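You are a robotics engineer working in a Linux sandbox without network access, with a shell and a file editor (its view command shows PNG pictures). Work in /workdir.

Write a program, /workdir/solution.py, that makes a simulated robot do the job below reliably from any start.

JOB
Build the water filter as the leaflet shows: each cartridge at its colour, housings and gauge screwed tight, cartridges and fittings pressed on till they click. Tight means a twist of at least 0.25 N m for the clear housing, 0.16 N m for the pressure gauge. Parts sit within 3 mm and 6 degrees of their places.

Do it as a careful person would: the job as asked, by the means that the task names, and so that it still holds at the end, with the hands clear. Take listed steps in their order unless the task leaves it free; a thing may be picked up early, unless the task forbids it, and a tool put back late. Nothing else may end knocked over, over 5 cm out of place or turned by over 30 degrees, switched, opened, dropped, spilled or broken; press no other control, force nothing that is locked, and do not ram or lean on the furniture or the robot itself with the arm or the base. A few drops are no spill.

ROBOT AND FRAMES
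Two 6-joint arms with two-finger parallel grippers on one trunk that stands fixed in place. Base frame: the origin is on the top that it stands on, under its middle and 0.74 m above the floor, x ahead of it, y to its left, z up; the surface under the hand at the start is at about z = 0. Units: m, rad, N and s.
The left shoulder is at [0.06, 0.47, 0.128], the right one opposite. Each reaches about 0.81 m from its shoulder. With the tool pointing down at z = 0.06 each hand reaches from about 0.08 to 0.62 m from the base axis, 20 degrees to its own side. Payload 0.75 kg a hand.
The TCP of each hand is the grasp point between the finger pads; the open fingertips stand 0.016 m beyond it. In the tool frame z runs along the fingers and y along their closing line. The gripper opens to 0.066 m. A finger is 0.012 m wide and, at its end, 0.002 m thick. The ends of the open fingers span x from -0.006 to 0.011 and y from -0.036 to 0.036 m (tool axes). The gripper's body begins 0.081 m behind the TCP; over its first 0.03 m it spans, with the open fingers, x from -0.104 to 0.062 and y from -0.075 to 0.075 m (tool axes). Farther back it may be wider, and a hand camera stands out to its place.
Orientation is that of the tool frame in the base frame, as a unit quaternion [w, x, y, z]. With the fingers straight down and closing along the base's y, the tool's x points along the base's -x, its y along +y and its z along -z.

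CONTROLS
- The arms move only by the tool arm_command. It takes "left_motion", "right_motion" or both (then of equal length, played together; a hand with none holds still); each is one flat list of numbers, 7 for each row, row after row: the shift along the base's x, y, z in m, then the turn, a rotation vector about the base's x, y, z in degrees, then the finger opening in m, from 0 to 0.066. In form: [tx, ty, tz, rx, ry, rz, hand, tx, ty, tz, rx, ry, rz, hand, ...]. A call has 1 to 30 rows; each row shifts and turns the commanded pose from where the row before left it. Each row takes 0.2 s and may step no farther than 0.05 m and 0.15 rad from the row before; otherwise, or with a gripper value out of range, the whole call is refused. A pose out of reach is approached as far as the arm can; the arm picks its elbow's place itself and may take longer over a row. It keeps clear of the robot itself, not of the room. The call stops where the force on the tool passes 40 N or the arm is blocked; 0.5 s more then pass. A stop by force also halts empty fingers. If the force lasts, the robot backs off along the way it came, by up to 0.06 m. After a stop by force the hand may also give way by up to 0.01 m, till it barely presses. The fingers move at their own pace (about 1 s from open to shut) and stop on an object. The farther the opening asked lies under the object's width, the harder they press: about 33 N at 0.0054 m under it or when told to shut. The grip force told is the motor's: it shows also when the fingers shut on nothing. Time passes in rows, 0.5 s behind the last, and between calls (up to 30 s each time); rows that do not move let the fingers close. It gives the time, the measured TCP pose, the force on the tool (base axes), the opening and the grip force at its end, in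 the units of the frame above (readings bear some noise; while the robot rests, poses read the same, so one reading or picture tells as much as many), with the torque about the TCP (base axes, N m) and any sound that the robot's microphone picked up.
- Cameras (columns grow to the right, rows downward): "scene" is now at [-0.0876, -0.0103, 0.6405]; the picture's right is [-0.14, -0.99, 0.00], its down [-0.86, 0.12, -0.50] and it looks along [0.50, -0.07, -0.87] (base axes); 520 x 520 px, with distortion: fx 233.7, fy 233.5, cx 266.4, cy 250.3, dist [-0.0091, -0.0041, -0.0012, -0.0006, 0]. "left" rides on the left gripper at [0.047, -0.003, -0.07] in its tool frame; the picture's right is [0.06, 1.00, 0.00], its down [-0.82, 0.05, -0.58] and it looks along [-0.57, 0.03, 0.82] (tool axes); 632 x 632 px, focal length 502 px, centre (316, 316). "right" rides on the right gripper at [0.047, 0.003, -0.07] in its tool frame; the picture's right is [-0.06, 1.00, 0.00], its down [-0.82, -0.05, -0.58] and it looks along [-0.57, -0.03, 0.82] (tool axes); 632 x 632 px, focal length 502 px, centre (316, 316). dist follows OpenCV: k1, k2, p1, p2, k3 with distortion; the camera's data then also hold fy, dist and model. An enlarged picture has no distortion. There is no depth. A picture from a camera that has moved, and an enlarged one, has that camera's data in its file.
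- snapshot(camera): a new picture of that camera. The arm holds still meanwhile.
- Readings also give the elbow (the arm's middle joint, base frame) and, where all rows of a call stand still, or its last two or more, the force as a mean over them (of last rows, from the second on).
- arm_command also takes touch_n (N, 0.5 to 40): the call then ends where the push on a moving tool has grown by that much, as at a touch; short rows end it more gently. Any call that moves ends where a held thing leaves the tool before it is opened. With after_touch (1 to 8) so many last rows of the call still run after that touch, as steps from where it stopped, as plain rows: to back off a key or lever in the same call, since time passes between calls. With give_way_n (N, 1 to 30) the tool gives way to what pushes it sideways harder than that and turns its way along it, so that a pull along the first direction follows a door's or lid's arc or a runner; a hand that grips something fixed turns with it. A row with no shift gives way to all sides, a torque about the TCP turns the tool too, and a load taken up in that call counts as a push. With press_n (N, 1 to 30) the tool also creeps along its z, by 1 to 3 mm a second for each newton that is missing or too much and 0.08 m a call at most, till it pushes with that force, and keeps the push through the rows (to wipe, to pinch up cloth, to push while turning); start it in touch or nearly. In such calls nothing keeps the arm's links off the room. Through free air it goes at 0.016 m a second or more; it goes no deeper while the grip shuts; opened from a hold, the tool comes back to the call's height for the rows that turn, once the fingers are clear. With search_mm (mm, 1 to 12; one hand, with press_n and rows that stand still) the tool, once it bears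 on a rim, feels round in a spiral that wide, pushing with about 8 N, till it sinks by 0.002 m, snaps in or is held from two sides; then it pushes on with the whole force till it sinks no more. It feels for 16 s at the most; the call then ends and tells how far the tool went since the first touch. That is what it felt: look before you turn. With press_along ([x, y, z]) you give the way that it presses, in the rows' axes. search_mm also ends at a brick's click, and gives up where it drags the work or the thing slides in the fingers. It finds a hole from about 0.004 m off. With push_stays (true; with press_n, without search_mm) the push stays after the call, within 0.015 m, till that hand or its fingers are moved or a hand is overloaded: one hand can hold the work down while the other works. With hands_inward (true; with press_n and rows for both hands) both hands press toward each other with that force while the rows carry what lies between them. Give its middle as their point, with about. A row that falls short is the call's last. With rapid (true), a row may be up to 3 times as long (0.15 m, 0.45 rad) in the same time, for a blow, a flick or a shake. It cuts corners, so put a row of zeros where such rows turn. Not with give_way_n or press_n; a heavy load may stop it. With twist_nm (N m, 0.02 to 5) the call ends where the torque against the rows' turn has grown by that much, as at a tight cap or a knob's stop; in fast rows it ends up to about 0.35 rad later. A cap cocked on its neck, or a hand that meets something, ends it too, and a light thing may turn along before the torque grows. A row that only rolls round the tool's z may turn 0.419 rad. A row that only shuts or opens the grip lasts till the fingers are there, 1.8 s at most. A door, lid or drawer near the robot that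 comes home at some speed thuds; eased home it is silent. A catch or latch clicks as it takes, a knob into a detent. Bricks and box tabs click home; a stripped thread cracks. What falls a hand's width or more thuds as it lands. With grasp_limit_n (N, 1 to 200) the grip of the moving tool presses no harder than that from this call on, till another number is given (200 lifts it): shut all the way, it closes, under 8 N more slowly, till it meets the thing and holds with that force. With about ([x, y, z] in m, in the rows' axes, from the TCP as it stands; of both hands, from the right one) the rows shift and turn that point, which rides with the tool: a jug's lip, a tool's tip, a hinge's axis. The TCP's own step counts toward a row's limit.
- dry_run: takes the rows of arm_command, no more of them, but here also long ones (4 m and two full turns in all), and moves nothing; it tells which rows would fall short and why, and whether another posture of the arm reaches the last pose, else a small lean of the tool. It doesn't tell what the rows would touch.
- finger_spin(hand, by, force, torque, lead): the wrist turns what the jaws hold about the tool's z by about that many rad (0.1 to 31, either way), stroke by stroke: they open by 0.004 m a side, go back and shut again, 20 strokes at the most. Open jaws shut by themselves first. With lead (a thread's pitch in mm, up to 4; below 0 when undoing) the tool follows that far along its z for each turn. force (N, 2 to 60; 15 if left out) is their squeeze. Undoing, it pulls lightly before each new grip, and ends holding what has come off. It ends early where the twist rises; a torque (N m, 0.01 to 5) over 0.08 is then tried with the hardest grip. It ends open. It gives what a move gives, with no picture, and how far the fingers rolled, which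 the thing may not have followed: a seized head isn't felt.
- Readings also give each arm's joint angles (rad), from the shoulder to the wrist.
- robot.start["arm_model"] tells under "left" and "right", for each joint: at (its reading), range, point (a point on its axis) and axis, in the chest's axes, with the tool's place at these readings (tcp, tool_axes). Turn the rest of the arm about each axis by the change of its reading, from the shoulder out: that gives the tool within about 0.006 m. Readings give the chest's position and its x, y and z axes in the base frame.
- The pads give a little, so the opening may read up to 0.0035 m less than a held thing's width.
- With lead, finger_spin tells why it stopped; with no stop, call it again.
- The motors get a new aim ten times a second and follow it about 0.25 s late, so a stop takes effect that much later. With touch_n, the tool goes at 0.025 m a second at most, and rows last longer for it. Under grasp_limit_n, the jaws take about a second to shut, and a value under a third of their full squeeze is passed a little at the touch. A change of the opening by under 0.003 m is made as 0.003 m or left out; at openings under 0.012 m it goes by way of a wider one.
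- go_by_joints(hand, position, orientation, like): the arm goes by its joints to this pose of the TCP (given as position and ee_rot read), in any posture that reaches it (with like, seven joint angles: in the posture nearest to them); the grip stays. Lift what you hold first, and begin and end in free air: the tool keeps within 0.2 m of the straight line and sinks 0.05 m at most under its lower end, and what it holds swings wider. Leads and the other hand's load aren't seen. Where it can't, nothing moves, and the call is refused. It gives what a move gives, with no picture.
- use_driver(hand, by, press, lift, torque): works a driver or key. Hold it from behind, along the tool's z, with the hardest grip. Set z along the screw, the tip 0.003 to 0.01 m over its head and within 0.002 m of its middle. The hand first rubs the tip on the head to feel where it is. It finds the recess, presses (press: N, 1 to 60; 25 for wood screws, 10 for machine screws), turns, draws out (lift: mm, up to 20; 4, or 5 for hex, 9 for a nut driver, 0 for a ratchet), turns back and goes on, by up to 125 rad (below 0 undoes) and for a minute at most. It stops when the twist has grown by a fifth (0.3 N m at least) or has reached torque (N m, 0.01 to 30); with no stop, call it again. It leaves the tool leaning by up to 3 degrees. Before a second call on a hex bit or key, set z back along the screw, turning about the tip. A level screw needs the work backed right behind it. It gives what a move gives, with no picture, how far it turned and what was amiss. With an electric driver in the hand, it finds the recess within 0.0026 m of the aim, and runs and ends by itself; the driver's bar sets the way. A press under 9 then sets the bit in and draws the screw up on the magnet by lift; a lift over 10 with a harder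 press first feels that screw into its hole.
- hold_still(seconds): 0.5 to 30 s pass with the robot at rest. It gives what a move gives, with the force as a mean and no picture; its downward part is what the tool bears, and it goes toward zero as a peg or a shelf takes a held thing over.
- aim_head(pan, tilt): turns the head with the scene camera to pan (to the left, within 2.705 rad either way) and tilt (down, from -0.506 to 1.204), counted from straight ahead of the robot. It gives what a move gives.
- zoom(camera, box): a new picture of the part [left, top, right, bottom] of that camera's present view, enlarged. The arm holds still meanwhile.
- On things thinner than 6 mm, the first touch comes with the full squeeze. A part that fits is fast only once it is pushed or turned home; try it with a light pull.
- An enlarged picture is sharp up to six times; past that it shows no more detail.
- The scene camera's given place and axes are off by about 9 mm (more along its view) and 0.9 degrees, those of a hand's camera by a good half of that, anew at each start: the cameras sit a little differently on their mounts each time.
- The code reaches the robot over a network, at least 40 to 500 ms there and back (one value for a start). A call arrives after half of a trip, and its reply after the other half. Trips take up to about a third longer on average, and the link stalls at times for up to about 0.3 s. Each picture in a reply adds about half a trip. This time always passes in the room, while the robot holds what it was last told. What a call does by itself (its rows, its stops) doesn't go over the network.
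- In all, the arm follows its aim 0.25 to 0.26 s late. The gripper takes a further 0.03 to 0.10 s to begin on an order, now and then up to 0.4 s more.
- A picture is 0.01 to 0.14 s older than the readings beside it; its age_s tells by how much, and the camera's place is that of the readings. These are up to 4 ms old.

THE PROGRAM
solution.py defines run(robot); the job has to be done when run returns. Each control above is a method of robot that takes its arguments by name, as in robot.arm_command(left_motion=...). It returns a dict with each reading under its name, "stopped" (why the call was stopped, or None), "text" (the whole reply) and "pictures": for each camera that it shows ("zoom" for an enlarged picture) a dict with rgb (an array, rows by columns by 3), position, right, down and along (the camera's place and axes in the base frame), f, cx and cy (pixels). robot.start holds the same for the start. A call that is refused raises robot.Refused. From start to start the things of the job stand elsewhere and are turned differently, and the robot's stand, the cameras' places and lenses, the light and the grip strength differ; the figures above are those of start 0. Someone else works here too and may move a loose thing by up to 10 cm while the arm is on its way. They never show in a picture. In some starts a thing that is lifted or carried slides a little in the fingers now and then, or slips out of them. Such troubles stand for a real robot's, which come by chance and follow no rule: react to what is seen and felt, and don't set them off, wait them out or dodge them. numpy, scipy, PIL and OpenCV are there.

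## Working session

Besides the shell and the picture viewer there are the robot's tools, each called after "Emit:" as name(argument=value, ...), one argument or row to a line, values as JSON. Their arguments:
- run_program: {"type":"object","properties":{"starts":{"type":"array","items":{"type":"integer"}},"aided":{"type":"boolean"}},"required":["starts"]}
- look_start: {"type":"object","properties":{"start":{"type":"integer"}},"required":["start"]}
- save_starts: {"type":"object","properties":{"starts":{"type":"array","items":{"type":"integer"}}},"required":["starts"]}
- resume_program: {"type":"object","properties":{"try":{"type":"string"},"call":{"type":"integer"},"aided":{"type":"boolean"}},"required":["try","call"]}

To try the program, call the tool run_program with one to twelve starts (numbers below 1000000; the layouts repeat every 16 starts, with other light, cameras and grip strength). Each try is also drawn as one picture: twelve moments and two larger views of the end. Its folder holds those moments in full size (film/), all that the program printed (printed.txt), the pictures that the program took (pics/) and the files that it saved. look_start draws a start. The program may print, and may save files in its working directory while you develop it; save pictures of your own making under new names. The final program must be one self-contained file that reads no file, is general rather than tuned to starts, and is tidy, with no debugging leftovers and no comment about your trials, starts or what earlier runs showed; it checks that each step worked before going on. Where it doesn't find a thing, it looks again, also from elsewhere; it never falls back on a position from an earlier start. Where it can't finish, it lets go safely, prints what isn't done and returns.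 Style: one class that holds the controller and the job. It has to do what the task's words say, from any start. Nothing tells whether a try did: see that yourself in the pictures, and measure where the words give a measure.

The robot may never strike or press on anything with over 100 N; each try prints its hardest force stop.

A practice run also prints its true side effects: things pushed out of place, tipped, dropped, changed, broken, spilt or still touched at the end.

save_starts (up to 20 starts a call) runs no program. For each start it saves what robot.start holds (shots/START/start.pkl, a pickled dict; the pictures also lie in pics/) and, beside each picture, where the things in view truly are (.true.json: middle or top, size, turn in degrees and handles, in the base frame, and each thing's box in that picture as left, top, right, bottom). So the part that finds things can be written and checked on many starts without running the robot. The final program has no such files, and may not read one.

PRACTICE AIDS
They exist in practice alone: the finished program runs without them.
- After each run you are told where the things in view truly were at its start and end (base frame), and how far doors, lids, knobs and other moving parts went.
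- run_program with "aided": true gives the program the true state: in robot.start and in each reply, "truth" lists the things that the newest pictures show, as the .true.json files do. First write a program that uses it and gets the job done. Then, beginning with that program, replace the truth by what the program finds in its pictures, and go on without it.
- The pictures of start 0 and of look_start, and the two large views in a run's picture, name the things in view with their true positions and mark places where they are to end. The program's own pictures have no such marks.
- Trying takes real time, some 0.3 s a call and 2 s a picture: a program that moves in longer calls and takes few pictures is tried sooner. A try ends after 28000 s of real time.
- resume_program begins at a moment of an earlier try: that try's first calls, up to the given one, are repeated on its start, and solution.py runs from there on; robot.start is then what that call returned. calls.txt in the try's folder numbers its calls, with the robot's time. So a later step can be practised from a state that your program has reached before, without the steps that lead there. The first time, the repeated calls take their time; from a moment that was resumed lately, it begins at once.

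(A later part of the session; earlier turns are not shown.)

```bash
cd /workdir && cat src/c_vision.py src/d_arm.py
```

```text
# ---------------------------------------------------------------- pictures

def blur(image, sigma):
    return cv2.GaussianBlur(image, (0, 0), sigma)


def wood_colour(rgb):
    sample = rgb[::4, ::4].reshape(-1, 3) + 6.0
    r, g, b = sample.T
    wood = sample[(r > 1.05 * g) & (r < 1.8 * g) & (g > 1.2 * b) & (g < 2.8 * b) & (g > 30)]
    return np.median(wood, 0) if len(wood) > 300 else np.array([135, 100, 60])


def tints(rgb, wood):
    """How much each pixel looks like each colour, with the wooden top as the colour reference."""
    r, g, b = np.moveaxis((blur(rgb, 1) + 6) / wood * [1.35, 1, 0.6], 2, 0).astype('f4')
    green, blue = ramp(g / np.maximum(r, b), 1.1, 1.28), ramp(b / np.maximum(r, g), 1.08, 1.25)
    grey = ramp(b / r, 0.52, 0.66) * ramp(r / g, 1.33, 1.22) * (1 - green) * (1 - blue)
    return dict(red=ramp(r / g, 1.7, 2.2), green=green, blue=blue, grey=grey, white=grey * ramp(g, 0.9, 1.5),
                wood=ramp(b / r, 0.66, 0.52) * ramp(r / g, 1.1, 1.2) * ramp(r / g, 2.2, 1.7),
                black=np.maximum(grey * ramp(g, 1.1, 0.75), ramp(g, 0.5, 0.3)),
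                yellow=ramp(g * g / b, 2.3, 3.4) * ramp(g / b, 1.8, 2.1) * ramp(r / g, 1.6, 1.4))


def make_view(picture, wood=None):
    rgb = picture['rgb'].astype('f4')
    wood = wood_colour(rgb) if wood is None else wood
    u, _, v = np.linalg.svd(np.c_[picture['right'], picture['down'], picture['along']])
    shade = np.log(blur(rgb, 0.7) + 25)
    gx, gy = cv2.Sobel(shade, -1, 1, 0) / 8, cv2.Sobel(shade, -1, 0, 1) / 8
    return SimpleNamespace(T=pose(picture['position'], u @ v), f=picture['f'], shade=shade, wood=wood, tints=tints(rgb, wood),
                           grains={}, centre=np.array([picture['cx'], picture['cy']]), open=np.ones(rgb.shape[:2], 'u1'),
                           tensor=np.stack([gx * gx - gy * gy, 2 * gx * gy, gx * gx + gy * gy], -1).sum(2))


def project(view, points, camera=None):
    p = place(inv(view.T if camera is None else camera), points)
    return p[..., :2] / np.maximum(p[..., 2:], 1e-3) * view.f + view.centre


def pick(view, image, pixels):
    """The image's values at these pixels, and which of them the view shows."""
    height, width = view.open.shape
    u, v = np.rint(pixels[..., 0]).astype(int), np.rint(pixels[..., 1]).astype(int)
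    inside = (u > 1) & (u < width - 2) & (v > 1) & (v < height - 2)
    u, v = u.clip(0, width - 1), v.clip(0, height - 1)
    return image[v, u], inside & (view.open[v, u] > 0)


def in_sight(points, eye, shape):
    way = (eye - points) / norm(eye - points, axis=1)[:, None]
    probes = points[:, None] + np.geomspace(0.001, 0.16, 22)[:, None] * way[:, None]
    ends, radii = shape[:, :6].reshape(-1, 2, 3), shape[:, 6:8].max(1)[:, None]
    near = ((ends.max(1) + radii > probes.min((0, 1))) & (ends.min(1) - radii < probes.max((0, 1)))).all(1)
    return gap_to_shape(probes, shape[near]).min(1) > -0.0002 if near.any() else np.ones(len(points), bool)


def outline(model, eye, others=None):
    """Points and directions of the edges that a model shows to an eye, all in the model's frame."""
    lines = model.lines[(np.cross(Z, model.lines[:, 3:]) * (eye - model.lines[:, :3])).sum(1) > 0]
    points, ways = [lines[:, :3]], [lines[:, 3:]]
    for (*ends, ra, rb, bore), rims in zip(model.shape, model.rims):
        a, b = np.reshape(ends, (2, 3))
        length = norm(b - a)
        axis = (b - a) / length
        front = eye - a - (eye - a) @ axis * axis
        distance = norm(front)
        front, beside = front / distance, np.cross(axis, front / distance)
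        if bore:
            out = circle(1, count=64)
            section = np.array([(r + i * CHAMFER * side, z + (1 - i) * CHAMFER * up) for i in (0, 1)
                                for r, side in ((ra, -1), (bore, 1)) for z, up in ((0, 1), (length, -1))])
            corners = a + section[:, :1, None] * out + section[:, 1:, None] * Z
            aside = ((corners - eye) * np.cross(np.cross(Z, out), corners.mean(0) - eye)).sum(-1)
            points += [corners[k, np.arange(len(out))] for k in (aside.argmin(0), aside.argmax(0))]
            ways += [np.cross(Z, out)] * 2
            continue
        for centre, radius in itertools.compress([(a, ra), (b, rb)], rims):
            out = circle(1, count=int(np.clip(radius * 2200, 12, 48))) @ [front, beside, axis]
            points.append(centre + radius * out)
            ways.append(np.cross(axis, out))
        graze = (ra + (rb - ra) * ((eye - a) @ axis) / length) / distance
        if abs(graze) < 0.95:
            count = int(np.ceil(length / 0.004))
            for side in (-1, 1):
                out = graze * front + side * np.sqrt(1 - graze ** 2) * beside
                run = b - a + (rb - ra) * out
                points.append(a + ra * out + np.outer((np.arange(count) + 0.5) / count, run))
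                ways.append(np.tile(run / norm(run), (count, 1)))
    points, ways = np.vstack(points), np.vstack(ways)
    solids = model.shape[model.shape[:, 8] == 0]
    seen = in_sight(points, eye, solids if others is None else np.vstack([solids, others]))
    return points[seen], ways[seen]


def edges_of(view, model, T, others=None):
    back = inv(T)
    return outline(model, place(back, view.T[:3, 3])[0], None if others is None else moved(back, others))


def across(view, points, ways):
    """Where edge points show in the picture, and the edges' normals there."""
    pixels = project(view, points)
    way = project(view, points + 1e-4 * ways) - pixels
    return pixels, way[..., ::-1] * [1, -1] / np.maximum(norm(way, axis=-1, keepdims=True), 1e-9)


def edge_score(view, edges, poses, sigma):
    """For each pose, from -1 to 1: how well the picture's edges run along the model's."""
    sigma = 2 ** (round(2 * np.log2(sigma)) / 2)
    if sigma not in view.grains:
        tensor = blur(view.tensor, sigma)
        view.grains[sigma] = tensor[..., :2] / (tensor[..., 2:] + 0.002 / sigma)
    points, ways = edges
    pixels, n = across(view, place(poses, points), ways @ np.swapaxes(poses[..., :3, :3], -1, -2))
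    found, shown = pick(view, view.grains[sigma], pixels)
    agree = found[..., 0] * (n[..., 0] ** 2 - n[..., 1] ** 2) + found[..., 1] * 2 * n[..., 0] * n[..., 1]
    return (agree * shown).sum(-1) / np.maximum(shown.sum(-1), max(12, len(points) / 4))


def colour_score(view, model, poses):
    """For each pose, up to 1: how well the picture's colours match the model's."""
    total = weights = 0
    for tint, weight, points in model.marks:
        found, shown = pick(view, view.tints[tint], project(view, place(poses, points)))
        total = total + weight * (found * shown).mean(-1)
        weights = weights + max(weight, 0) * np.maximum(shown.mean(-1), 0.4)
    return total / weights


def score(view, model, poses, sigma=1, others=None):
    """For each of several poses that lie close together, up to 1: how well the picture shows the model there."""
    edges = edges_of(view, model, poses[len(poses) // 2], others)
    return edge_score(view, edges, poses, sigma) + 0.5 * colour_score(view, model, poses) - 0.5


def pixel_size(view, T):
    return norm(origin(T) - origin(view.T)) / view.f


def search(view, model, T, spans, frame=None, others=None):
    """The pose within spans of T (three shifts, three turns) that matches the view best, and its score."""
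    spans, pixel = np.array(spans, float), pixel_size(view, T)
    pivot = origin(T if frame is None else frame)
    lever = np.r_[1, 1, 1, [norm(place(T, model.skin) - pivot, axis=1).max()] * 3]
    step = 1.5 * pixel
    while np.prod(2 * np.ceil(spans * lever / step) + 1) > 3000:
        step *= 1.2
    while True:
        counts = np.ceil(spans * lever / step).astype(int)
        poses = nudged(T, grid(*[np.linspace(-s, s, 2 * n + 1) for s, n in zip(spans, counts)]), frame)
        scores = score(view, model, poses, max(0.5 * step / pixel, 1), others)
        T = poses[scores.argmax()]
        if step < 1.6 * pixel:
            return T, scores.max()
        spans, step = np.minimum(spans, 1.2 * step / lever), max(step / 2.5, 1.5 * pixel)


def match(view, model, T, width, others=None):
    """The model's edge points that have a picture edge within width pixels, with its place and normal."""
    points, ways = edges_of(view, model, T, others)
    pixels, n = across(view, place(T, points), ways @ T[:3, :3].T)
    offsets = np.arange(-width - 1, width + 1.1, 0.5)
    probes = pixels[:, None] + offsets[:, None] * n[:, None]
    values = np.stack([map_coordinates(view.shade[..., c], probes.T[::-1], order=1, mode='nearest').T
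                       for c in range(3)], -1)
    slope = norm(values[:, 2:] - values[:, :-2], axis=-1)
    peak = (slope[:, 1:-1] >= slope[:, :-2]) & (slope[:, 1:-1] > slope[:, 2:])
    k = (peak * slope[:, 1:-1] * np.exp(-(offsets[2:-2] / (width + 0.5)) ** 2)).argmax(1)
    rows = np.arange(len(k))
    low, top, high = (slope[rows, k + i] for i in range(3))
    offset = offsets[k + 2] + 0.25 * (low - high) / np.minimum(low - 2 * top + high, -1e-6)
    good = peak[rows, k] & (top > 0.03) & pick(view, view.open, probes)[1].all(1)
    return points[good], (pixels + offset[:, None] * n)[good], n[good]


def misfit(view, matches, T, camera=None):
    points, pixels, normals = matches
    return ((project(view, place(T, points), camera) - pixels) * normals).sum(1)


def refine(view, model, T, spreads, frame=None, others=None, widths=(4, 3, 2)):
    """T moved onto the picture's edges; spreads tell how far it may be off in each of the six ways."""
    spreads, x = np.array(spreads, float), np.zeros(6)
    for width in widths:
        points, pixels, normals = match(view, model, nudged(T, x * spreads, frame), width, others)
        for _ in range(4):
            poses = nudged(T, (x + 0.01 * np.eye(7, 6)) * spreads, frame)
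            errors = ((project(view, place(poses, points)) - pixels) * normals).sum(-1)
            slopes = (errors[:6] - errors[6]) / 0.01
            weighted = slopes / (1 + (3 * errors[6] / width) ** 2) / (1 + len(points) / 30) * (3 / width) ** 2
            x -= np.linalg.solve(weighted @ slopes.T + np.eye(6), weighted @ errors[6] + x)
    return nudged(T, x * spreads, frame)


def cover(mask, pixels):
    cv2.fillConvexPoly(mask, cv2.convexHull(np.rint(pixels).clip(-5000, 5000).astype('i4')), 1)


def explain(view, bodies, tints=('white', 'grey', 'black')):
    """Takes the plain colours of known convex bodies out of the view, so that they pass for nothing else."""
    mask = np.zeros_like(view.open)
    for points in bodies:
        if place(inv(view.T), points)[:, 2].min() > 0.03:
            cover(mask, project(view, points))
    for tint in tints:
        view.tints[tint] = view.tints[tint] * (1 - cv2.dilate(mask, np.ones((5, 5), 'u1')))


def spot(view, part, spots, peaks, others):
    """Upright poses, with their scores, where the view shows a part; spots is a map of places, NaN where none can be."""
    free = ~np.isnan(spots[..., 0])
    colour = colour_score(view, part, pose(spots[free]))
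    free[free] = colour > 0.1
    if not free.any():
        return []
    poses = spun(pose(spots[free]), heading(origin(view.T) - spots[free]))
    core = np.flatnonzero(~part.shape[:, [0, 1, 3, 4]].any(1))
    edges = outline(model(part.shape[core], [], [part.rims[i] for i in core]), np.array([0.4, 0, 0.6]))
    rough = np.full(free.shape, -1.0)
    rough[free] = 0.5 * colour[colour > 0.1] + edge_score(view, edges, poses, 0.002 / pixel_size(view, poses[len(poses) // 2]))
    tops = np.flatnonzero((rough == maximum_filter(rough, 7))[free])
    found = []
    for T in poses[tops[np.argsort(-rough[free][tops])[:peaks]]]:
        if not part.round:
            tries = nudged(T, grid(*[np.linspace(-0.008, 0.008, 9)] * 2, *[[0]] * 4))
            tries = [spun(tries, yaw) for yaw in np.arange(0, 6.28, 0.21)]
            T = np.concatenate(tries)[np.argmax([score(view, part, t, max(0.0012 / pixel_size(view, T), 1)) for t in tries])]
        spans = [0.006, 0.006, 0, 0, 0, 0] if part.round else [0.003, 0.003, 0, 0, 0, 0.15]
        found.append(search(view, part, T, spans, others=others))
    return found


# ---------------------------------------------------------------- the robot at work

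class Setback(Exception):
    """A step did not go as planned."""


class FilterBuilder:
    def __init__(self, robot):
        self.robot = robot
        self.reading = dict(robot.start)
        self.arms = [self.new_arm('left', -1), self.new_arm('right', 1)]
        self.scene_fix = np.eye(4)
        self.tiles = self.base = self.leaflet = None
        self.parts = []

    def new_arm(self, hand, side):
        """An arm's state: `told` is the arm as its readings have it, `errors` its calibration."""
        stand = pose([0.06, -0.47 * side, 0.128])
        arm = SimpleNamespace(hand=hand, side=side, stand=stand, told=SimpleNamespace(side=side, stand=stand),
                              errors=np.zeros((3, 6)), opening=WIDEST, load=None, hold=None, parked=False, wood=None)
        self.forget_aim(arm)
        return arm

    # ------------------------------------------------------------ moving

    def call(self, control, **arguments):
        try:
            reply = getattr(self.robot, control)(**arguments)
        except self.robot.Refused as refusal:
            raise Setback(f'{control} was refused: {refusal}') from refusal
        self.reading.update(reply)
        return reply

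    def read(self, arm):
        return pose(self.reading[arm.hand + '_position'],
                    Rotation.from_quat(np.roll(self.reading[arm.hand + '_ee_rot'], -1)).as_matrix())

    def joints(self, arm):
        return inverse(arm.told, self.read(arm)) + arm.errors[0]

    def tool(self, arm):
        return forward(arm, self.joints(arm))

    def width(self, arm):
        return self.reading[arm.hand + '_grip_width']

    def forget_aim(self, arm):
        arm.aim, arm.bias = self.read(arm), np.zeros(6)

    def send(self, arm, rows, **options):
        """Plays rows; a stop, a short row or a press leaves the robot's aim where the hand is."""
        arm.parked = False
        for i in range(0, len(rows), 30):
            reply = self.call('arm_command', **{arm.hand + '_motion': np.ravel(rows[i:i + 30]).tolist()}, **options)
            reply['stopped'] = reply['stopped'] or ('out of reach' if 'out of reach' in reply['text'] else None)
            if reply['stopped'] or 'press_n' in options:
                self.forget_aim(arm)
                break
        return reply

    def wait(self, arm, rows=1, **options):
        return self.send(arm, [[0] * 6 + [arm.opening]] * rows, **options)

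    def fingers(self, arm, opening):
        arm.opening = opening
        self.wait(arm)

    def press(self, arm, force, **options):
        """Presses straight down; tells whether something clicked."""
        heard = self.wait(arm, 5, press_n=force, press_along=[0, 0, -1], **options)['text'].partition('heard:')[2]
        return any(sound in heard.partition('\n')[0] for sound in ('snap', 'click'))

    def lag(self, arm):
        return inverse(arm.told, arm.aim) - inverse(arm.told, self.read(arm))

    def move(self, arm, *goals, step=0.04):
        """Moves through the goals, leading each joint by its sag and by its friction play."""
        path = joint_path(arm, self.joints(arm), goals, step)
        lag, aims = self.lag(arm), [arm.aim]
        for q, way in zip(path[1:], np.diff(path, axis=0)):
            lag = lag + (arm.bias + np.sign(way) * PLAY - lag) * ramp(abs(way), 0, rad(0.06)) ** 2
            aims.append(forward(arm.told, q - arm.errors[0] + lag))
        arm.aim = aims[-1]
        stopped = self.send(arm, [[*row, arm.opening] for row in rows_through(np.array(aims), step)])['stopped']
        if stopped:
            raise Setback(f'the {arm.hand} arm stopped: {stopped}')
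        lag = self.lag(arm)
        arm.bias = np.clip(arm.bias, lag - PLAY, lag + PLAY)
        if step <= 0.008:
            sliding = (self.joints(arm) - path[0]) * np.sign(way) > rad(0.15)
            arm.bias[sliding] = (lag - np.sign(way) * PLAY)[sliding]

    def settle(self, arm, goal, aside=0.001, upright=0.0012, tries=6):
        """Brings the load's foot, or else the fingertips, to where the goal has them; gives the error that is left.
        Small errors are trimmed by the elbow and the wrist alone, which have the least play."""
        point, errors = origin(arm.hold) if arm.load else TIP * Z, []
        while True:
            q = self.joints(arm)
            points = place(forward(arm, q + 1e-4 * np.eye(7, 6)), point)[:, 0]
            errors.append(error := points[6] - place(goal, point)[0])
            blocked = len(errors) > 2 and norm(error) > 0.0025 and norm(error - errors[-3]) < 0.001
            if norm(error[:2]) < aside and abs(error[2]) < upright or len(errors) > tries or blocked:
                return error
            if norm(error) > 0.008 or lean(inv(goal) @ self.tool(arm)) > rad(2.5):
                self.move(arm, goal, step=0.004)
            else:
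                slopes = (points[2:5] - points[6]).T / 1e-4
                first = int(abs(error[2]) < 0.7 * upright)
                q[2 + first:5] -= 0.9 * np.linalg.solve(slopes[:3 - first, first:], error[:3 - first])
                self.move(arm, forward(arm, q), step=0.003)
```

```bash
cd /workdir && cat src/e_seeing.py src/f_planning.py
```

```text
    # ------------------------------------------------------------ seeing with the hands

    @staticmethod
    def camera_pose(arm, view, errors):
        """Where a hand's camera truly was, given the errors of the joints, its mount and the arm's stand."""
        true = SimpleNamespace(side=arm.side, stand=nudged(arm.told.stand, errors[2]))
        return forward(true, view.joints + errors[0]) @ nudged(view.mount, errors[1])

    def look(self, arm):
        """A view from the hand at rest, with the fingers masked out."""
        self.wait(arm, 2)
        view = make_view(self.call('snapshot', camera=arm.hand)['pictures'][arm.hand], arm.wood)
        arm.wood = view.wood
        view.joints, view.mount = inverse(arm.told, self.read(arm)), inv(self.read(arm)) @ view.T
        view.T = self.camera_pose(arm, view, arm.errors)
        fingers = np.zeros_like(view.open)
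        for side in (-1, 1):
            points = finger_points(self.width(arm), side, 9)
            cover(fingers, project(view, place(self.tool(arm), points[points[:, 2] > -0.045])))
        view.open = 1 - cv2.dilate(fingers, np.ones((15, 15), 'u1'))
        return view

    def look_at(self, arm, target, yaw, tilt, height):
        """A view of the target with the TCP at this height, or None where the hand cannot safely go."""
        T = tool_pose(target, bearing(arm, target) + rad(yaw), rad(tilt))
        eye, along = place(T, np.array([0.047, 0, -0.07]))[0], T[:3, :3] @ [-0.57, 0, 0.82]
        T = shifted(T, target - eye - along * (2 * target[2] - eye[2] - height) / along[2])
        if reaches(arm, T) and norm(T[:2, 3]) > 0.17 and self.clearance(arm, T, hand_points(WIDEST)) > 0.028:
            arm.opening = WIDEST
            self.travel(arm, T)
            return self.look(arm)
        return None

    def register(self, view, shift, tilt):
        """Where the base shows in a view whose camera is only roughly placed, and how well it does."""
        T, _ = search(view, BASE, self.base, [2.5 * shift, 2.5 * shift, 0, 0, 0, 2 * tilt])
        T = refine(view, BASE, T, [shift] * 3 + [tilt] * 3, widths=(14, 10, 6, 4, 2))
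        return T, edge_score(view, edges_of(view, BASE, T), T, 1)

    def adjust(self, arm, views):
        """Fits an arm's errors so that all its views show the base at one place; gives each view's misfit."""
        spreads = np.array([[0.02, 0.01, 0.01, 0.04, 0.04, 0.04], [0.005] * 3 + [0.008] * 3,
                            [0.02, 0.02, 0.005, 0.005, 0.005, 0.03]])
        stack = SimpleNamespace(joints=np.array([v.joints for v in views]), mount=views[0].mount)

        def misfits(errors):
            return [misfit(view, view.matches, self.base, camera)
                    for view, camera in zip(views, self.camera_pose(arm, stack, errors))]

        x = (arm.errors / spreads).ravel()
        for scale in (20, 0.7):
            x = least_squares(lambda x: np.concatenate([x, *misfits(x.reshape(3, 6) * spreads)]),
                              x, loss='soft_l1', f_scale=scale, max_nfev=15).x
        arm.errors = x.reshape(3, 6) * spreads
        arm.stand = nudged(arm.told.stand, arm.errors[2])
        for view in views:
            view.T = self.camera_pose(arm, view, arm.errors)
        return np.array([np.median(abs(m)) for m in misfits(arm.errors)])

    def calibrate(self, arm):
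        """Views the base from several sides to learn where the arm's tool and camera truly are."""
        views = []
        for offset, yaw, tilt, height in [(0, 0, 0, 0.26), (0.15, -120, 0, 0.22), (0.05, -65, 0, 0.22), (0.05, -40, 20, 0.21),
                                          (0, 0, 25, 0.21), (0.1, 10, -22, 0.22), (0.05, 45, 15, 0.22),
                                          (0.07, 80, 0, 0.22), (0.15, 120, 0, 0.22)]:
            view = self.look_at(arm, origin(self.base) + [0, -offset * arm.side, 0.04], yaw, tilt, height)
            if view is None:
                continue
            T, quality = self.register(view, 0.02, 0.05)
            if quality > 0.35:
                view.matches = match(view, BASE, T, 2)
                views.append(view)
                if len(views) == 1:
                    self.adjust(arm, views)
        while len(views) >= 3:
            self.adjust(arm, views)
            for view in views:
                view.matches = match(view, BASE, self.base, 2)
            self.adjust(arm, views)
            qualities = [edge_score(view, edges_of(view, BASE, self.base), self.base, 1) for view in views]
            if min(qualities) > 0.35:
                return
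            views.pop(int(np.argmin(qualities)))
        raise Setback(f'the {arm.hand} camera does not see the base well enough')

    def base_in(self, view):
        """The base as this view has it, which takes up what the calibration leaves."""
        others = self.shapes()
        view = SimpleNamespace(**dict(vars(view), open=view.open * (view.tints['red'] < 0.3)))
        T = refine(view, BASE, self.base, [0.003, 0.003, 0.001, 0.002, 0.002, 0.005], others=others, widths=(12, 8, 5, 3, 2))
        if edge_score(view, edges_of(view, BASE, T, others), T, 1) < 0.25:
            raise Setback('the base is not where it was')
        return T

    # ------------------------------------------------------------ seeing from the head

    def scene_view(self, box):
        view = make_view(self.call('zoom', camera='scene', box=[float(edge) for edge in box])['pictures']['zoom'])
        view.T = self.scene_fix @ view.T
        return view

    def find_base(self):
        """Finds the base, which from then on fixes the frame, and the leaflet."""
        for pan, tilt in [(0, 1.05), (0.15, 0.95), (-0.15, 1.15)]:
            self.call('aim_head', pan=pan, tilt=tilt)
            wide = make_view(self.call('snapshot', camera='scene')['pictures']['scene'])
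            self.base = self.search_base(wide)
            middle = project(wide, origin(self.base) + 0.04 * Z)[0]
            view = self.scene_view([*middle - 0.29 * wide.f, *middle + 0.29 * wide.f])
            seen, quality = self.register(view, 0.008, 0.016)
            if quality > 0.4:
                break
        else:
            raise Setback('the base is not in sight')
        self.base = spun(pose(origin(seen) * [1, 1, 0]), heading(seen[:3, 0]))
        self.scene_fix = self.base @ inv(seen)
        wide.T = self.scene_fix @ wide.T
        corners = project(wide, np.array([[0.2, 0.57, 0], [0.2, -0.57, 0], [0.7, 0, 0.13], [-0.02, 0, 0]]))
        (left, _), (right, _), (_, top), (_, bottom) = corners.clip(0, len(wide.open))
        self.tiles = [[x, top, x + bottom - top, bottom] for x in (left, right - bottom + top)]
        view = self.scene_view(self.tiles[0])
        poses = nudged(self.base, grid(np.arange(0.1, 0.3, 0.003), np.arange(-0.05, 0.25, 0.003), *[[0]] * 4))
        self.leaflet = poses[colour_score(view, LEAFLET, poses).argmax()]

    @staticmethod
    def search_base(view):
        poses = nudged(np.eye(4), grid(np.arange(0.1, 0.6, 0.01), np.arange(-0.3, 0.3, 0.01), [0], [0], [0],
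                                       rad(np.arange(-30, 31, 6))))
        return search(view, BASE, poses[colour_score(view, BASE, poses).argmax()], [0.02, 0.02, 0, 0, 0, 0.08])[0]

    def missing(self):
        return [kind for kind in PARTS
                if sum(p.kind == kind for p in self.parts) < sum(step.kind == kind for step in STEPS)]

    def still_there(self, part, views):
        """Whether a view shows the part at its place, or none could show it."""
        others = self.shapes(part)
        shares = [pick(view, view.open, project(view, place(part.T, edges_of(view, part.model, part.T, others)[0])))[1].sum()
                  / len(edges_of(view, part.model, part.T)[0]) for view in views]
        view = views[int(np.argmax(shares))]
        return max(shares) < 0.4 or search(view, part.model, part.T, [0.01, 0.01, 0, 0, 0, 0], others=others)[1] > 0.25

    def detect(self, views):
        """Adds the missing parts that these views show."""
        bodies = [place(self.base, grid([-0.07, 0.07], [-0.19, 0.19], [0, 0.033])), *map(skin, moved(self.base, BASE.shape))]
        spots = grid(np.arange(-0.03, 0.7, 0.005), np.arange(-0.56, 0.56, 0.005), [0]).reshape(146, -1, 3)
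        for view in views:
            explain(view, bodies, ('white', 'grey'))
            explain(view, map(skin, np.vstack([MAST[:2], self.shapes()])))
        for kind in self.missing():
            model = PARTS[kind]
            places = spots + REST_HEIGHT * Z * (kind == 'ring')
            places[self.gaps(spots + 0.02 * Z) < 0.008] = np.nan
            found = [item for view in views for item in spot(view, model, places, 5, self.shapes())]
            for T, quality in sorted(found, key=lambda item: -item[1]):
                if quality > 0.3 and kind in self.missing() and all(norm((T - p.T)[:2, 3]) > 0.025 for p in self.parts):
                    self.parts.append(SimpleNamespace(kind=kind, model=model, T=T, seat=None, done=False))
                    for view in views:
                        explain(view, map(skin, moved(T, model.shape)))

    def look_over(self, target):
        """A view of a place on the top from whichever hand gets there."""
        for arm, (yaw, tilt) in itertools.product(sorted(self.arms, key=lambda arm: arm.side * target[1]),
                                                  [(0, -15), (0, 5), (60, -15), (-60, -15)]):
            if not arm.parked or all(other.parked for other in self.arms):
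                view = self.look_at(arm, target, yaw, tilt, 0.24)
                if view:
                    return view
        return None

    def survey(self):
        """Brings the places of the loose parts up to date; what the head does not see well, the hands look for."""
        self.park_all()
        views = [self.scene_view(box) for box in self.tiles]
        self.parts = [part for part in self.parts if part.seat or self.still_there(part, views)]
        known = len(self.parts)
        self.detect(views)
        for part in self.parts[known:]:
            view = None if part.model.round else self.look_over(origin(part.T) + part.model.skin.mean(0) * Z)
            if view:
                self.parts = self.others(part)
                self.detect([view])
                self.park_all()
        eye = origin(views[0].T) * [1, 1, 0]
        hidden = [origin(p.T) + 0.15 * (origin(p.T) - eye) for p in self.parts if p.model.skin[:, 2].max() > 0.05]
        for target in hidden + list(grid([0.12, 0.3, 0.48], [-0.38, -0.14, 0.14, 0.38], [0])):
            view = self.missing() and self.look_over(target)
            if view:
                self.detect([view])
                self.park_all()

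    # ------------------------------------------------------------ seeing a part from close by

    def around(self, part):
        return np.vstack([self.shapes(part), moved(self.base, BASE.shape)])

    def locate(self, view, part):
        """Finds a standing part near its known place."""
        others, spin = self.around(part), 0 if part.model.round else 1
        T, quality = search(view, part.model, part.T, [0.014, 0.014, 0, 0, 0, 0.25 * spin], others=others)
        if quality < 0.2:
            self.parts = self.others(part)
            raise Setback(f'the {part.kind} is not where it was')
        part.T = refine(view, part.model, T, [0.003, 0.003, 0.001, 0, 0, 0.05 * spin], others=others)

    def check_hold(self, arm, view):
        """Finds how the load lies in the fingers now."""
        part, tool = arm.load, self.tool(arm)
        T, spin = tool @ arm.hold, 0 if part.model.round else 1
        ahead = np.cross(tool[:3, 1], T[:3, 2])
        frame = pose(place(tool, np.array([PAD, 0, 0.01]))[0], np.c_[ahead, np.cross(T[:3, 2], ahead), T[:3, 2]])
        ring = part.kind == 'ring'
        T, quality = search(view, part.model, T, [0.004, 0.001, 0.004 if ring else 0.01, 0, 0.1, 0.12 * spin], frame)
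        T = refine(view, part.model, T, [0.002, 0.001, 0.003, 0.03 if ring else 0.005, 0.04, 0.05 * spin], frame, widths=(6, 4, 2))
        if quality < 0.15:
            raise Setback(f'the {part.kind} does not lie in the fingers as it should')
        arm.hold, part.T = inv(tool) @ T, T

    def inspect(self, arm, part):
        """Looks at a part on its seat; gives its pose in the seat's frame."""
        view = self.look(arm)
        home, spin = self.base_in(view) @ part.seat.T, 0 if part.model.round else 1
        if part.kind == 'ring':
            way, tilt, offset, height = grid(YAWS, rad([0, 8, 16, 22, 28, 34]), [0, 0.003, 0.006, 0.01], np.arange(0, 0.023, 0.003)).T
            low = np.c_[np.cos(way), np.sin(way), 0 * way]
            poses = nudged(home, np.c_[low * offset[:, None] + np.outer(height, Z), np.cross(Z, low) * tilt[:, None]])
            poses = poses[(height > 0.028 * np.sin(tilt) - 0.002) & (offset < 0.001 + 0.02 * tilt)]
            others, edges = self.around(part), edges_of(view, part.model, home)
            rough = edge_score(view, edges, poses, 4) + colour_score(view, part.model, poses)
            fits = [refine(view, part.model, T, [0.002, 0.002, 0.003, 0.1, 0.1, 0], others=others, widths=(10, 6, 3, 2))
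                    for T in poses[np.argsort(-rough)[:24:4]]]
            qualities = [score(view, part.model, T[None], others=others)[0] for T in fits]
            T, quality = fits[int(np.argmax(qualities))], max(qualities)
        else:
            others = self.around(part)
            T, quality = search(view, part.model, shifted(home, 0.005 * Z), [0.001, 0.001, 0.009, 0, 0, 0.4 * spin], others=others)
            T = refine(view, part.model, T, [0.0002, 0.0002, 0.005, 0.003, 0.003, 0.05 * spin], others=others)
        if quality < 0.15:
            self.parts = self.others(part)
            raise Setback(f'the {part.kind} is not on its seat')
        part.T = self.base @ part.seat.T @ inv(home) @ T
        return inv(home) @ T

    # ------------------------------------------------------------ planning

    def shapes(self, *skipped):
        return np.vstack([np.zeros((0, 9))] + [moved(part.T, part.model.shape) for part in self.others(*skipped)])

    def others(self, *skipped):
        return [part for part in self.parts if not any(part is other for other in skipped)]

    def gaps(self, points, *skipped):
        """Each point's distance from the room and its things, up to 0.03 m; the top and the plate may be come close to."""
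        flat = points.reshape(-1, 3)
        x, y, z = place(inv(self.leaflet), flat).T
        board = np.max([0.8 * (LEAFLET_SLOPE * z - x), -y - 0.03, y - LEAFLET_WIDTH], 0)
        gap = np.min([z + 0.013, SILL - x, board, gap_to_box(flat, shifted(self.base, -0.013 * Z), PLATE)], 0).clip(None, 0.03)
        for shape in [MAST, *(moved(arm.stand, TURRET) for arm in self.arms), *np.split(moved(self.base, BASE.shape), [3, 6, 9]),
                      *(moved(part.T, part.model.shape) for part in self.others(*skipped))]:
            ends, margin = shape[:, :6].reshape(-1, 3), shape[:, 6:8].max() + 0.03
            near = np.flatnonzero(z < ends[:, 2].max() + 0.035)
            near = near[((flat[near] > ends.min(0) - margin) & (flat[near] < ends.max(0) + margin)).all(1)]
            gap[near] = np.minimum(gap[near], gap_to_shape(flat[near], shape))
        return gap.reshape(points.shape[:-1])

    def clearance(self, arm, poses, points, *skipped):
        """For each tool pose, how near these points of the tool and the arm's links come to anything."""
        elbow = elbow_of(arm, inverse(arm, poses))
        links = np.concatenate([np.linspace((origin(arm.stand) + elbow) / 2, elbow, 2, axis=-2),
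                                np.linspace(elbow, wrist_of(poses), 6, axis=-2)], -2)
        links = [links + 0.035 * way for way in (-Z, X, -X, Y, -Y)]
        return self.gaps(np.concatenate([place(poses, points), *links], -2), *skipped).min(-1)

    def travel(self, arm, goal):
        """Goes to the goal by the shortest of several ways that keeps the arm and its load clear."""
        start, q = self.tool(arm), self.joints(arm)
        points = hand_points(max(arm.opening, self.width(arm)))
        if arm.load:
            points = np.vstack([points, place(arm.hold, arm.load.model.skin)])

        def rising(T, height):
            return [drawn_in(arm, shifted(T, rise * Z)) for rise in np.linspace(0, height - T[2, 3], 4)[1:] if rise > 0.002]

        def route(height, detour):
            up, down = rising(start, height), [*rising(goal, height)[::-1], goal]
            middle = forward(arm, (inverse(arm, [start, *up][-1]) + inverse(arm, down[0])) / 2)
            legs = [up, [drawn_in(arm, shifted(middle, detour)), down[0]], down[1:]]
            poses = forward(arm, joint_path(arm, q, sum(legs, []), 0.018))
            way = np.r_[0, np.cumsum(norm(np.diff(origin(poses), axis=0), axis=1))]
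            gap = self.clearance(arm, poses, points, arm.load)
            lack = (np.minimum(np.minimum(gap[0] + 0.15 * way, gap[-1] + 0.15 * (way[-1] - way)), 0.03) - gap).max()
            barred = gap.min() < min(gap[0], gap[-1], 0.006) - 0.002 or not reaches(arm, poses[len(poses) // 2])
            return way[-1] + 30 * lack + 10 * barred, legs

        heights = np.arange(min(start[2, 3], goal[2, 3]), 0.37, 0.03)
        cost, legs = min((route(height, 0 * Z) for height in heights), key=lambda item: item[0])
        if cost > 10:
            cost, legs = min((route(height, detour) for height in heights[::2] for detour in circle(0.09, 0.03)),
                             key=lambda item: item[0])
        if cost > 10 or not reaches(arm, goal):
            raise Setback(f'the {arm.hand} arm has no clear way')
        for leg in filter(None, legs):
            self.move(arm, *leg)

    def park_all(self):
        for arm in self.arms:
            if not arm.parked:
                self.travel(arm, self.parking(arm))
                arm.parked = True

    @staticmethod
    def parking(arm):
        return tool_pose([0.24, -0.5 * arm.side, 0.27], 0)

    def burdens(self, arm, part, grasps, opening, standoffs, lift):
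        """What each tool pose at a part costs, with its way in and out and a lift; infinite where it is barred."""
        way = np.array([backed(grasps, share * standoffs[:, None]) for share in (0, 0.5, 1)])
        able = reaches(arm, way[::2]).all(0) & reaches(arm, shifted(grasps, lift * Z))
        way = way[:, able]
        gap = self.clearance(arm, way, hand_points(opening), part).min(0)
        costs = np.full(able.shape, np.inf)
        costs[able] = np.where(gap > 0.002, (ramp(gap, 0.016, 0) * 3.2) ** 2 + 0.4 * ramp(stretch(arm, way[0]), 0.57, 0.6)
                               + 0.06 * inverse(arm, way[0])[:, 5] ** 2, np.inf)
        return costs

    def grasp_costs(self, arm, part, T, lift=0.015):
        """The cost of every grasp of a part that stands at T, by grip and yaw."""
        return self.burdens(arm, part, T @ part.model.grasps, part.model.opening, part.model.standoffs, lift)

    @staticmethod
    def pairings(model, taking, giving):
        """Costs by grip, yaw of the grasp, and the part's turn from taking to giving."""
        tilts = np.degrees(model.tilts)
        own = np.where(model.fits, ((tilts / 16) ** 2 + 0.1 * (tilts < 0) + 0.5 * model.ranks)[:, None], np.inf)
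        return np.stack([own + taking + np.roll(giving, -k, 1) for k in range(len(YAWS))], -1)

    def free_spots(self, part):
        """Places on the top in front of or beside the base with room all round."""
        spots = grid(np.arange(0.1, self.base[0, 3] + 0.07, 0.04), np.arange(-0.36, 0.37, 0.04), [0])
        room = self.gaps(spots[:, None] + np.vstack([circle(r, 0.018, 12) for r in (0.01, 0.04)]), part).min(1)
        return spots[(room > 0.015) & (gap_to_box(spots, self.base, PLATE) > 0.06)]

    def plan(self, seat):
        """The best next carry toward filling the seat: straight to it, or to a spot where the part can be taken anew."""
        parts = [part for part in self.parts if part.kind == seat.kind and not part.seat]
        if not parts:
            raise Setback(f'no loose {seat.kind} is in sight')
        model, T, plans = parts[0].model, self.base @ seat.T, []
        lift = seat.entry + HOVER
        if seat.kind == 'ring':
            T, lift = shifted(T, (seat.entry + 0.008) * Z), HOVER - 0.008
        steep = np.where(abs(model.tilts) > model.steepest, np.inf, 0)[:, None]
        giving = [self.grasp_costs(arm, parts[0], T, lift) + steep for arm in self.arms]
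        takers = [(part, arm, self.grasp_costs(arm, part, part.T)) for part in parts for arm in self.arms]

        def offer(part, arm, costs, target, seat):
            grip, yaw, spin = np.unravel_index(costs.argmin(), costs.shape)
            plans.append(SimpleNamespace(cost=costs.min(), part=part, arm=arm, seat=seat, target=spun(target, YAWS[spin]),
                                         grasp=model.grasps[grip, yaw], standoff=model.standoffs[grip]))

        keyed = 0 if model.round else np.where(YAWS == 0, 0, np.inf)
        for part, arm, taking in takers:
            offer(part, arm, self.pairings(model, taking, giving[arm.side > 0]) + keyed, T, seat)
        if min(plan.cost for plan in plans) > RELAY_COST + 1 and seat.kind != 'ring':
            takers = sorted(takers, key=lambda item: self.pairings(model, item[2], np.zeros_like(item[2])).min())[:2]
            for spot in sorted(self.free_spots(parts[0]), key=lambda spot: norm(spot - origin(T)))[:30]:
                there = [self.grasp_costs(arm, takers[0][0], pose(spot)) for arm in self.arms]
                onward = np.min([self.pairings(model, b, a).min((0, 1)) for a, b in zip(there, giving)], 0)
                for part, arm, taking in takers:
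                    costs = self.pairings(model, taking, there[arm.side > 0]) + (onward.min() if model.round else onward)
                    offer(part, arm, costs + RELAY_COST, pose(spot), None)
        best = min(plans, key=lambda plan: plan.cost)
        if np.isinf(best.cost):
            raise Setback(f'no grasp brings the {seat.kind} to its place')
        return best

    def plan_turning(self, part):
        """The arm, the upright grasp and the pose to come from for screwing a part that stands on its thread."""
        options = []
        for arm, tips, tilt in itertools.product(self.arms, THREADS[part.kind].tips, rad([0, 2, 4, 6])):
            yaw = bearing(arm, origin(part.T))
            grasp = backed(tool_pose(origin(part.T) + (tips + 0.008) * Z, yaw, tilt), TIP - 0.008)
            standoff = part.model.skin[:, 2].max() - tips + 0.024
            starts = backed(tool_pose(origin(grasp), yaw, rad(np.arange(0, 41, 8))), standoff)
            sweep = self.gaps(place(spun(grasp, YAWS), hand_points(part.model.width + 0.008)), part).min()
            if reaches(arm, grasp) and reaches(arm, starts).any() and sweep > 0:
                cost = np.degrees(tilt) - 10 * tips + 3 * ramp(sweep, 0.008, 0) + stretch(arm, grasp)
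                options.append((cost, arm, inv(part.T) @ grasp, inv(part.T) @ starts[reaches(arm, starts).argmax()]))
        if not options:
            raise Setback(f'no hand can turn the {part.kind}')
        return min(options, key=lambda option: option[0])[1:]

    def plan_push(self, part, point, opening, yaw_costs=0):
        """The arm and the tool pose that put the fingertips on this point from above."""
        tilts = TILTS[:7, None]
        poses = backed(tool_pose(point, YAWS, tilts), TIP)
        costs = np.array([self.burdens(arm, part, shifted(poses, 0.02 * Z), opening, np.full(len(tilts), 0.04), 0)
                          + (tilts / 0.2) ** 2 + yaw_costs for arm in self.arms])
        if np.isinf(costs.min()):
            raise Setback(f'no hand can push the {part.kind} home')
        side, tilt, yaw = np.unravel_index(costs.argmin(), costs.shape)
        return self.arms[side], poses[tilt, yaw]
```

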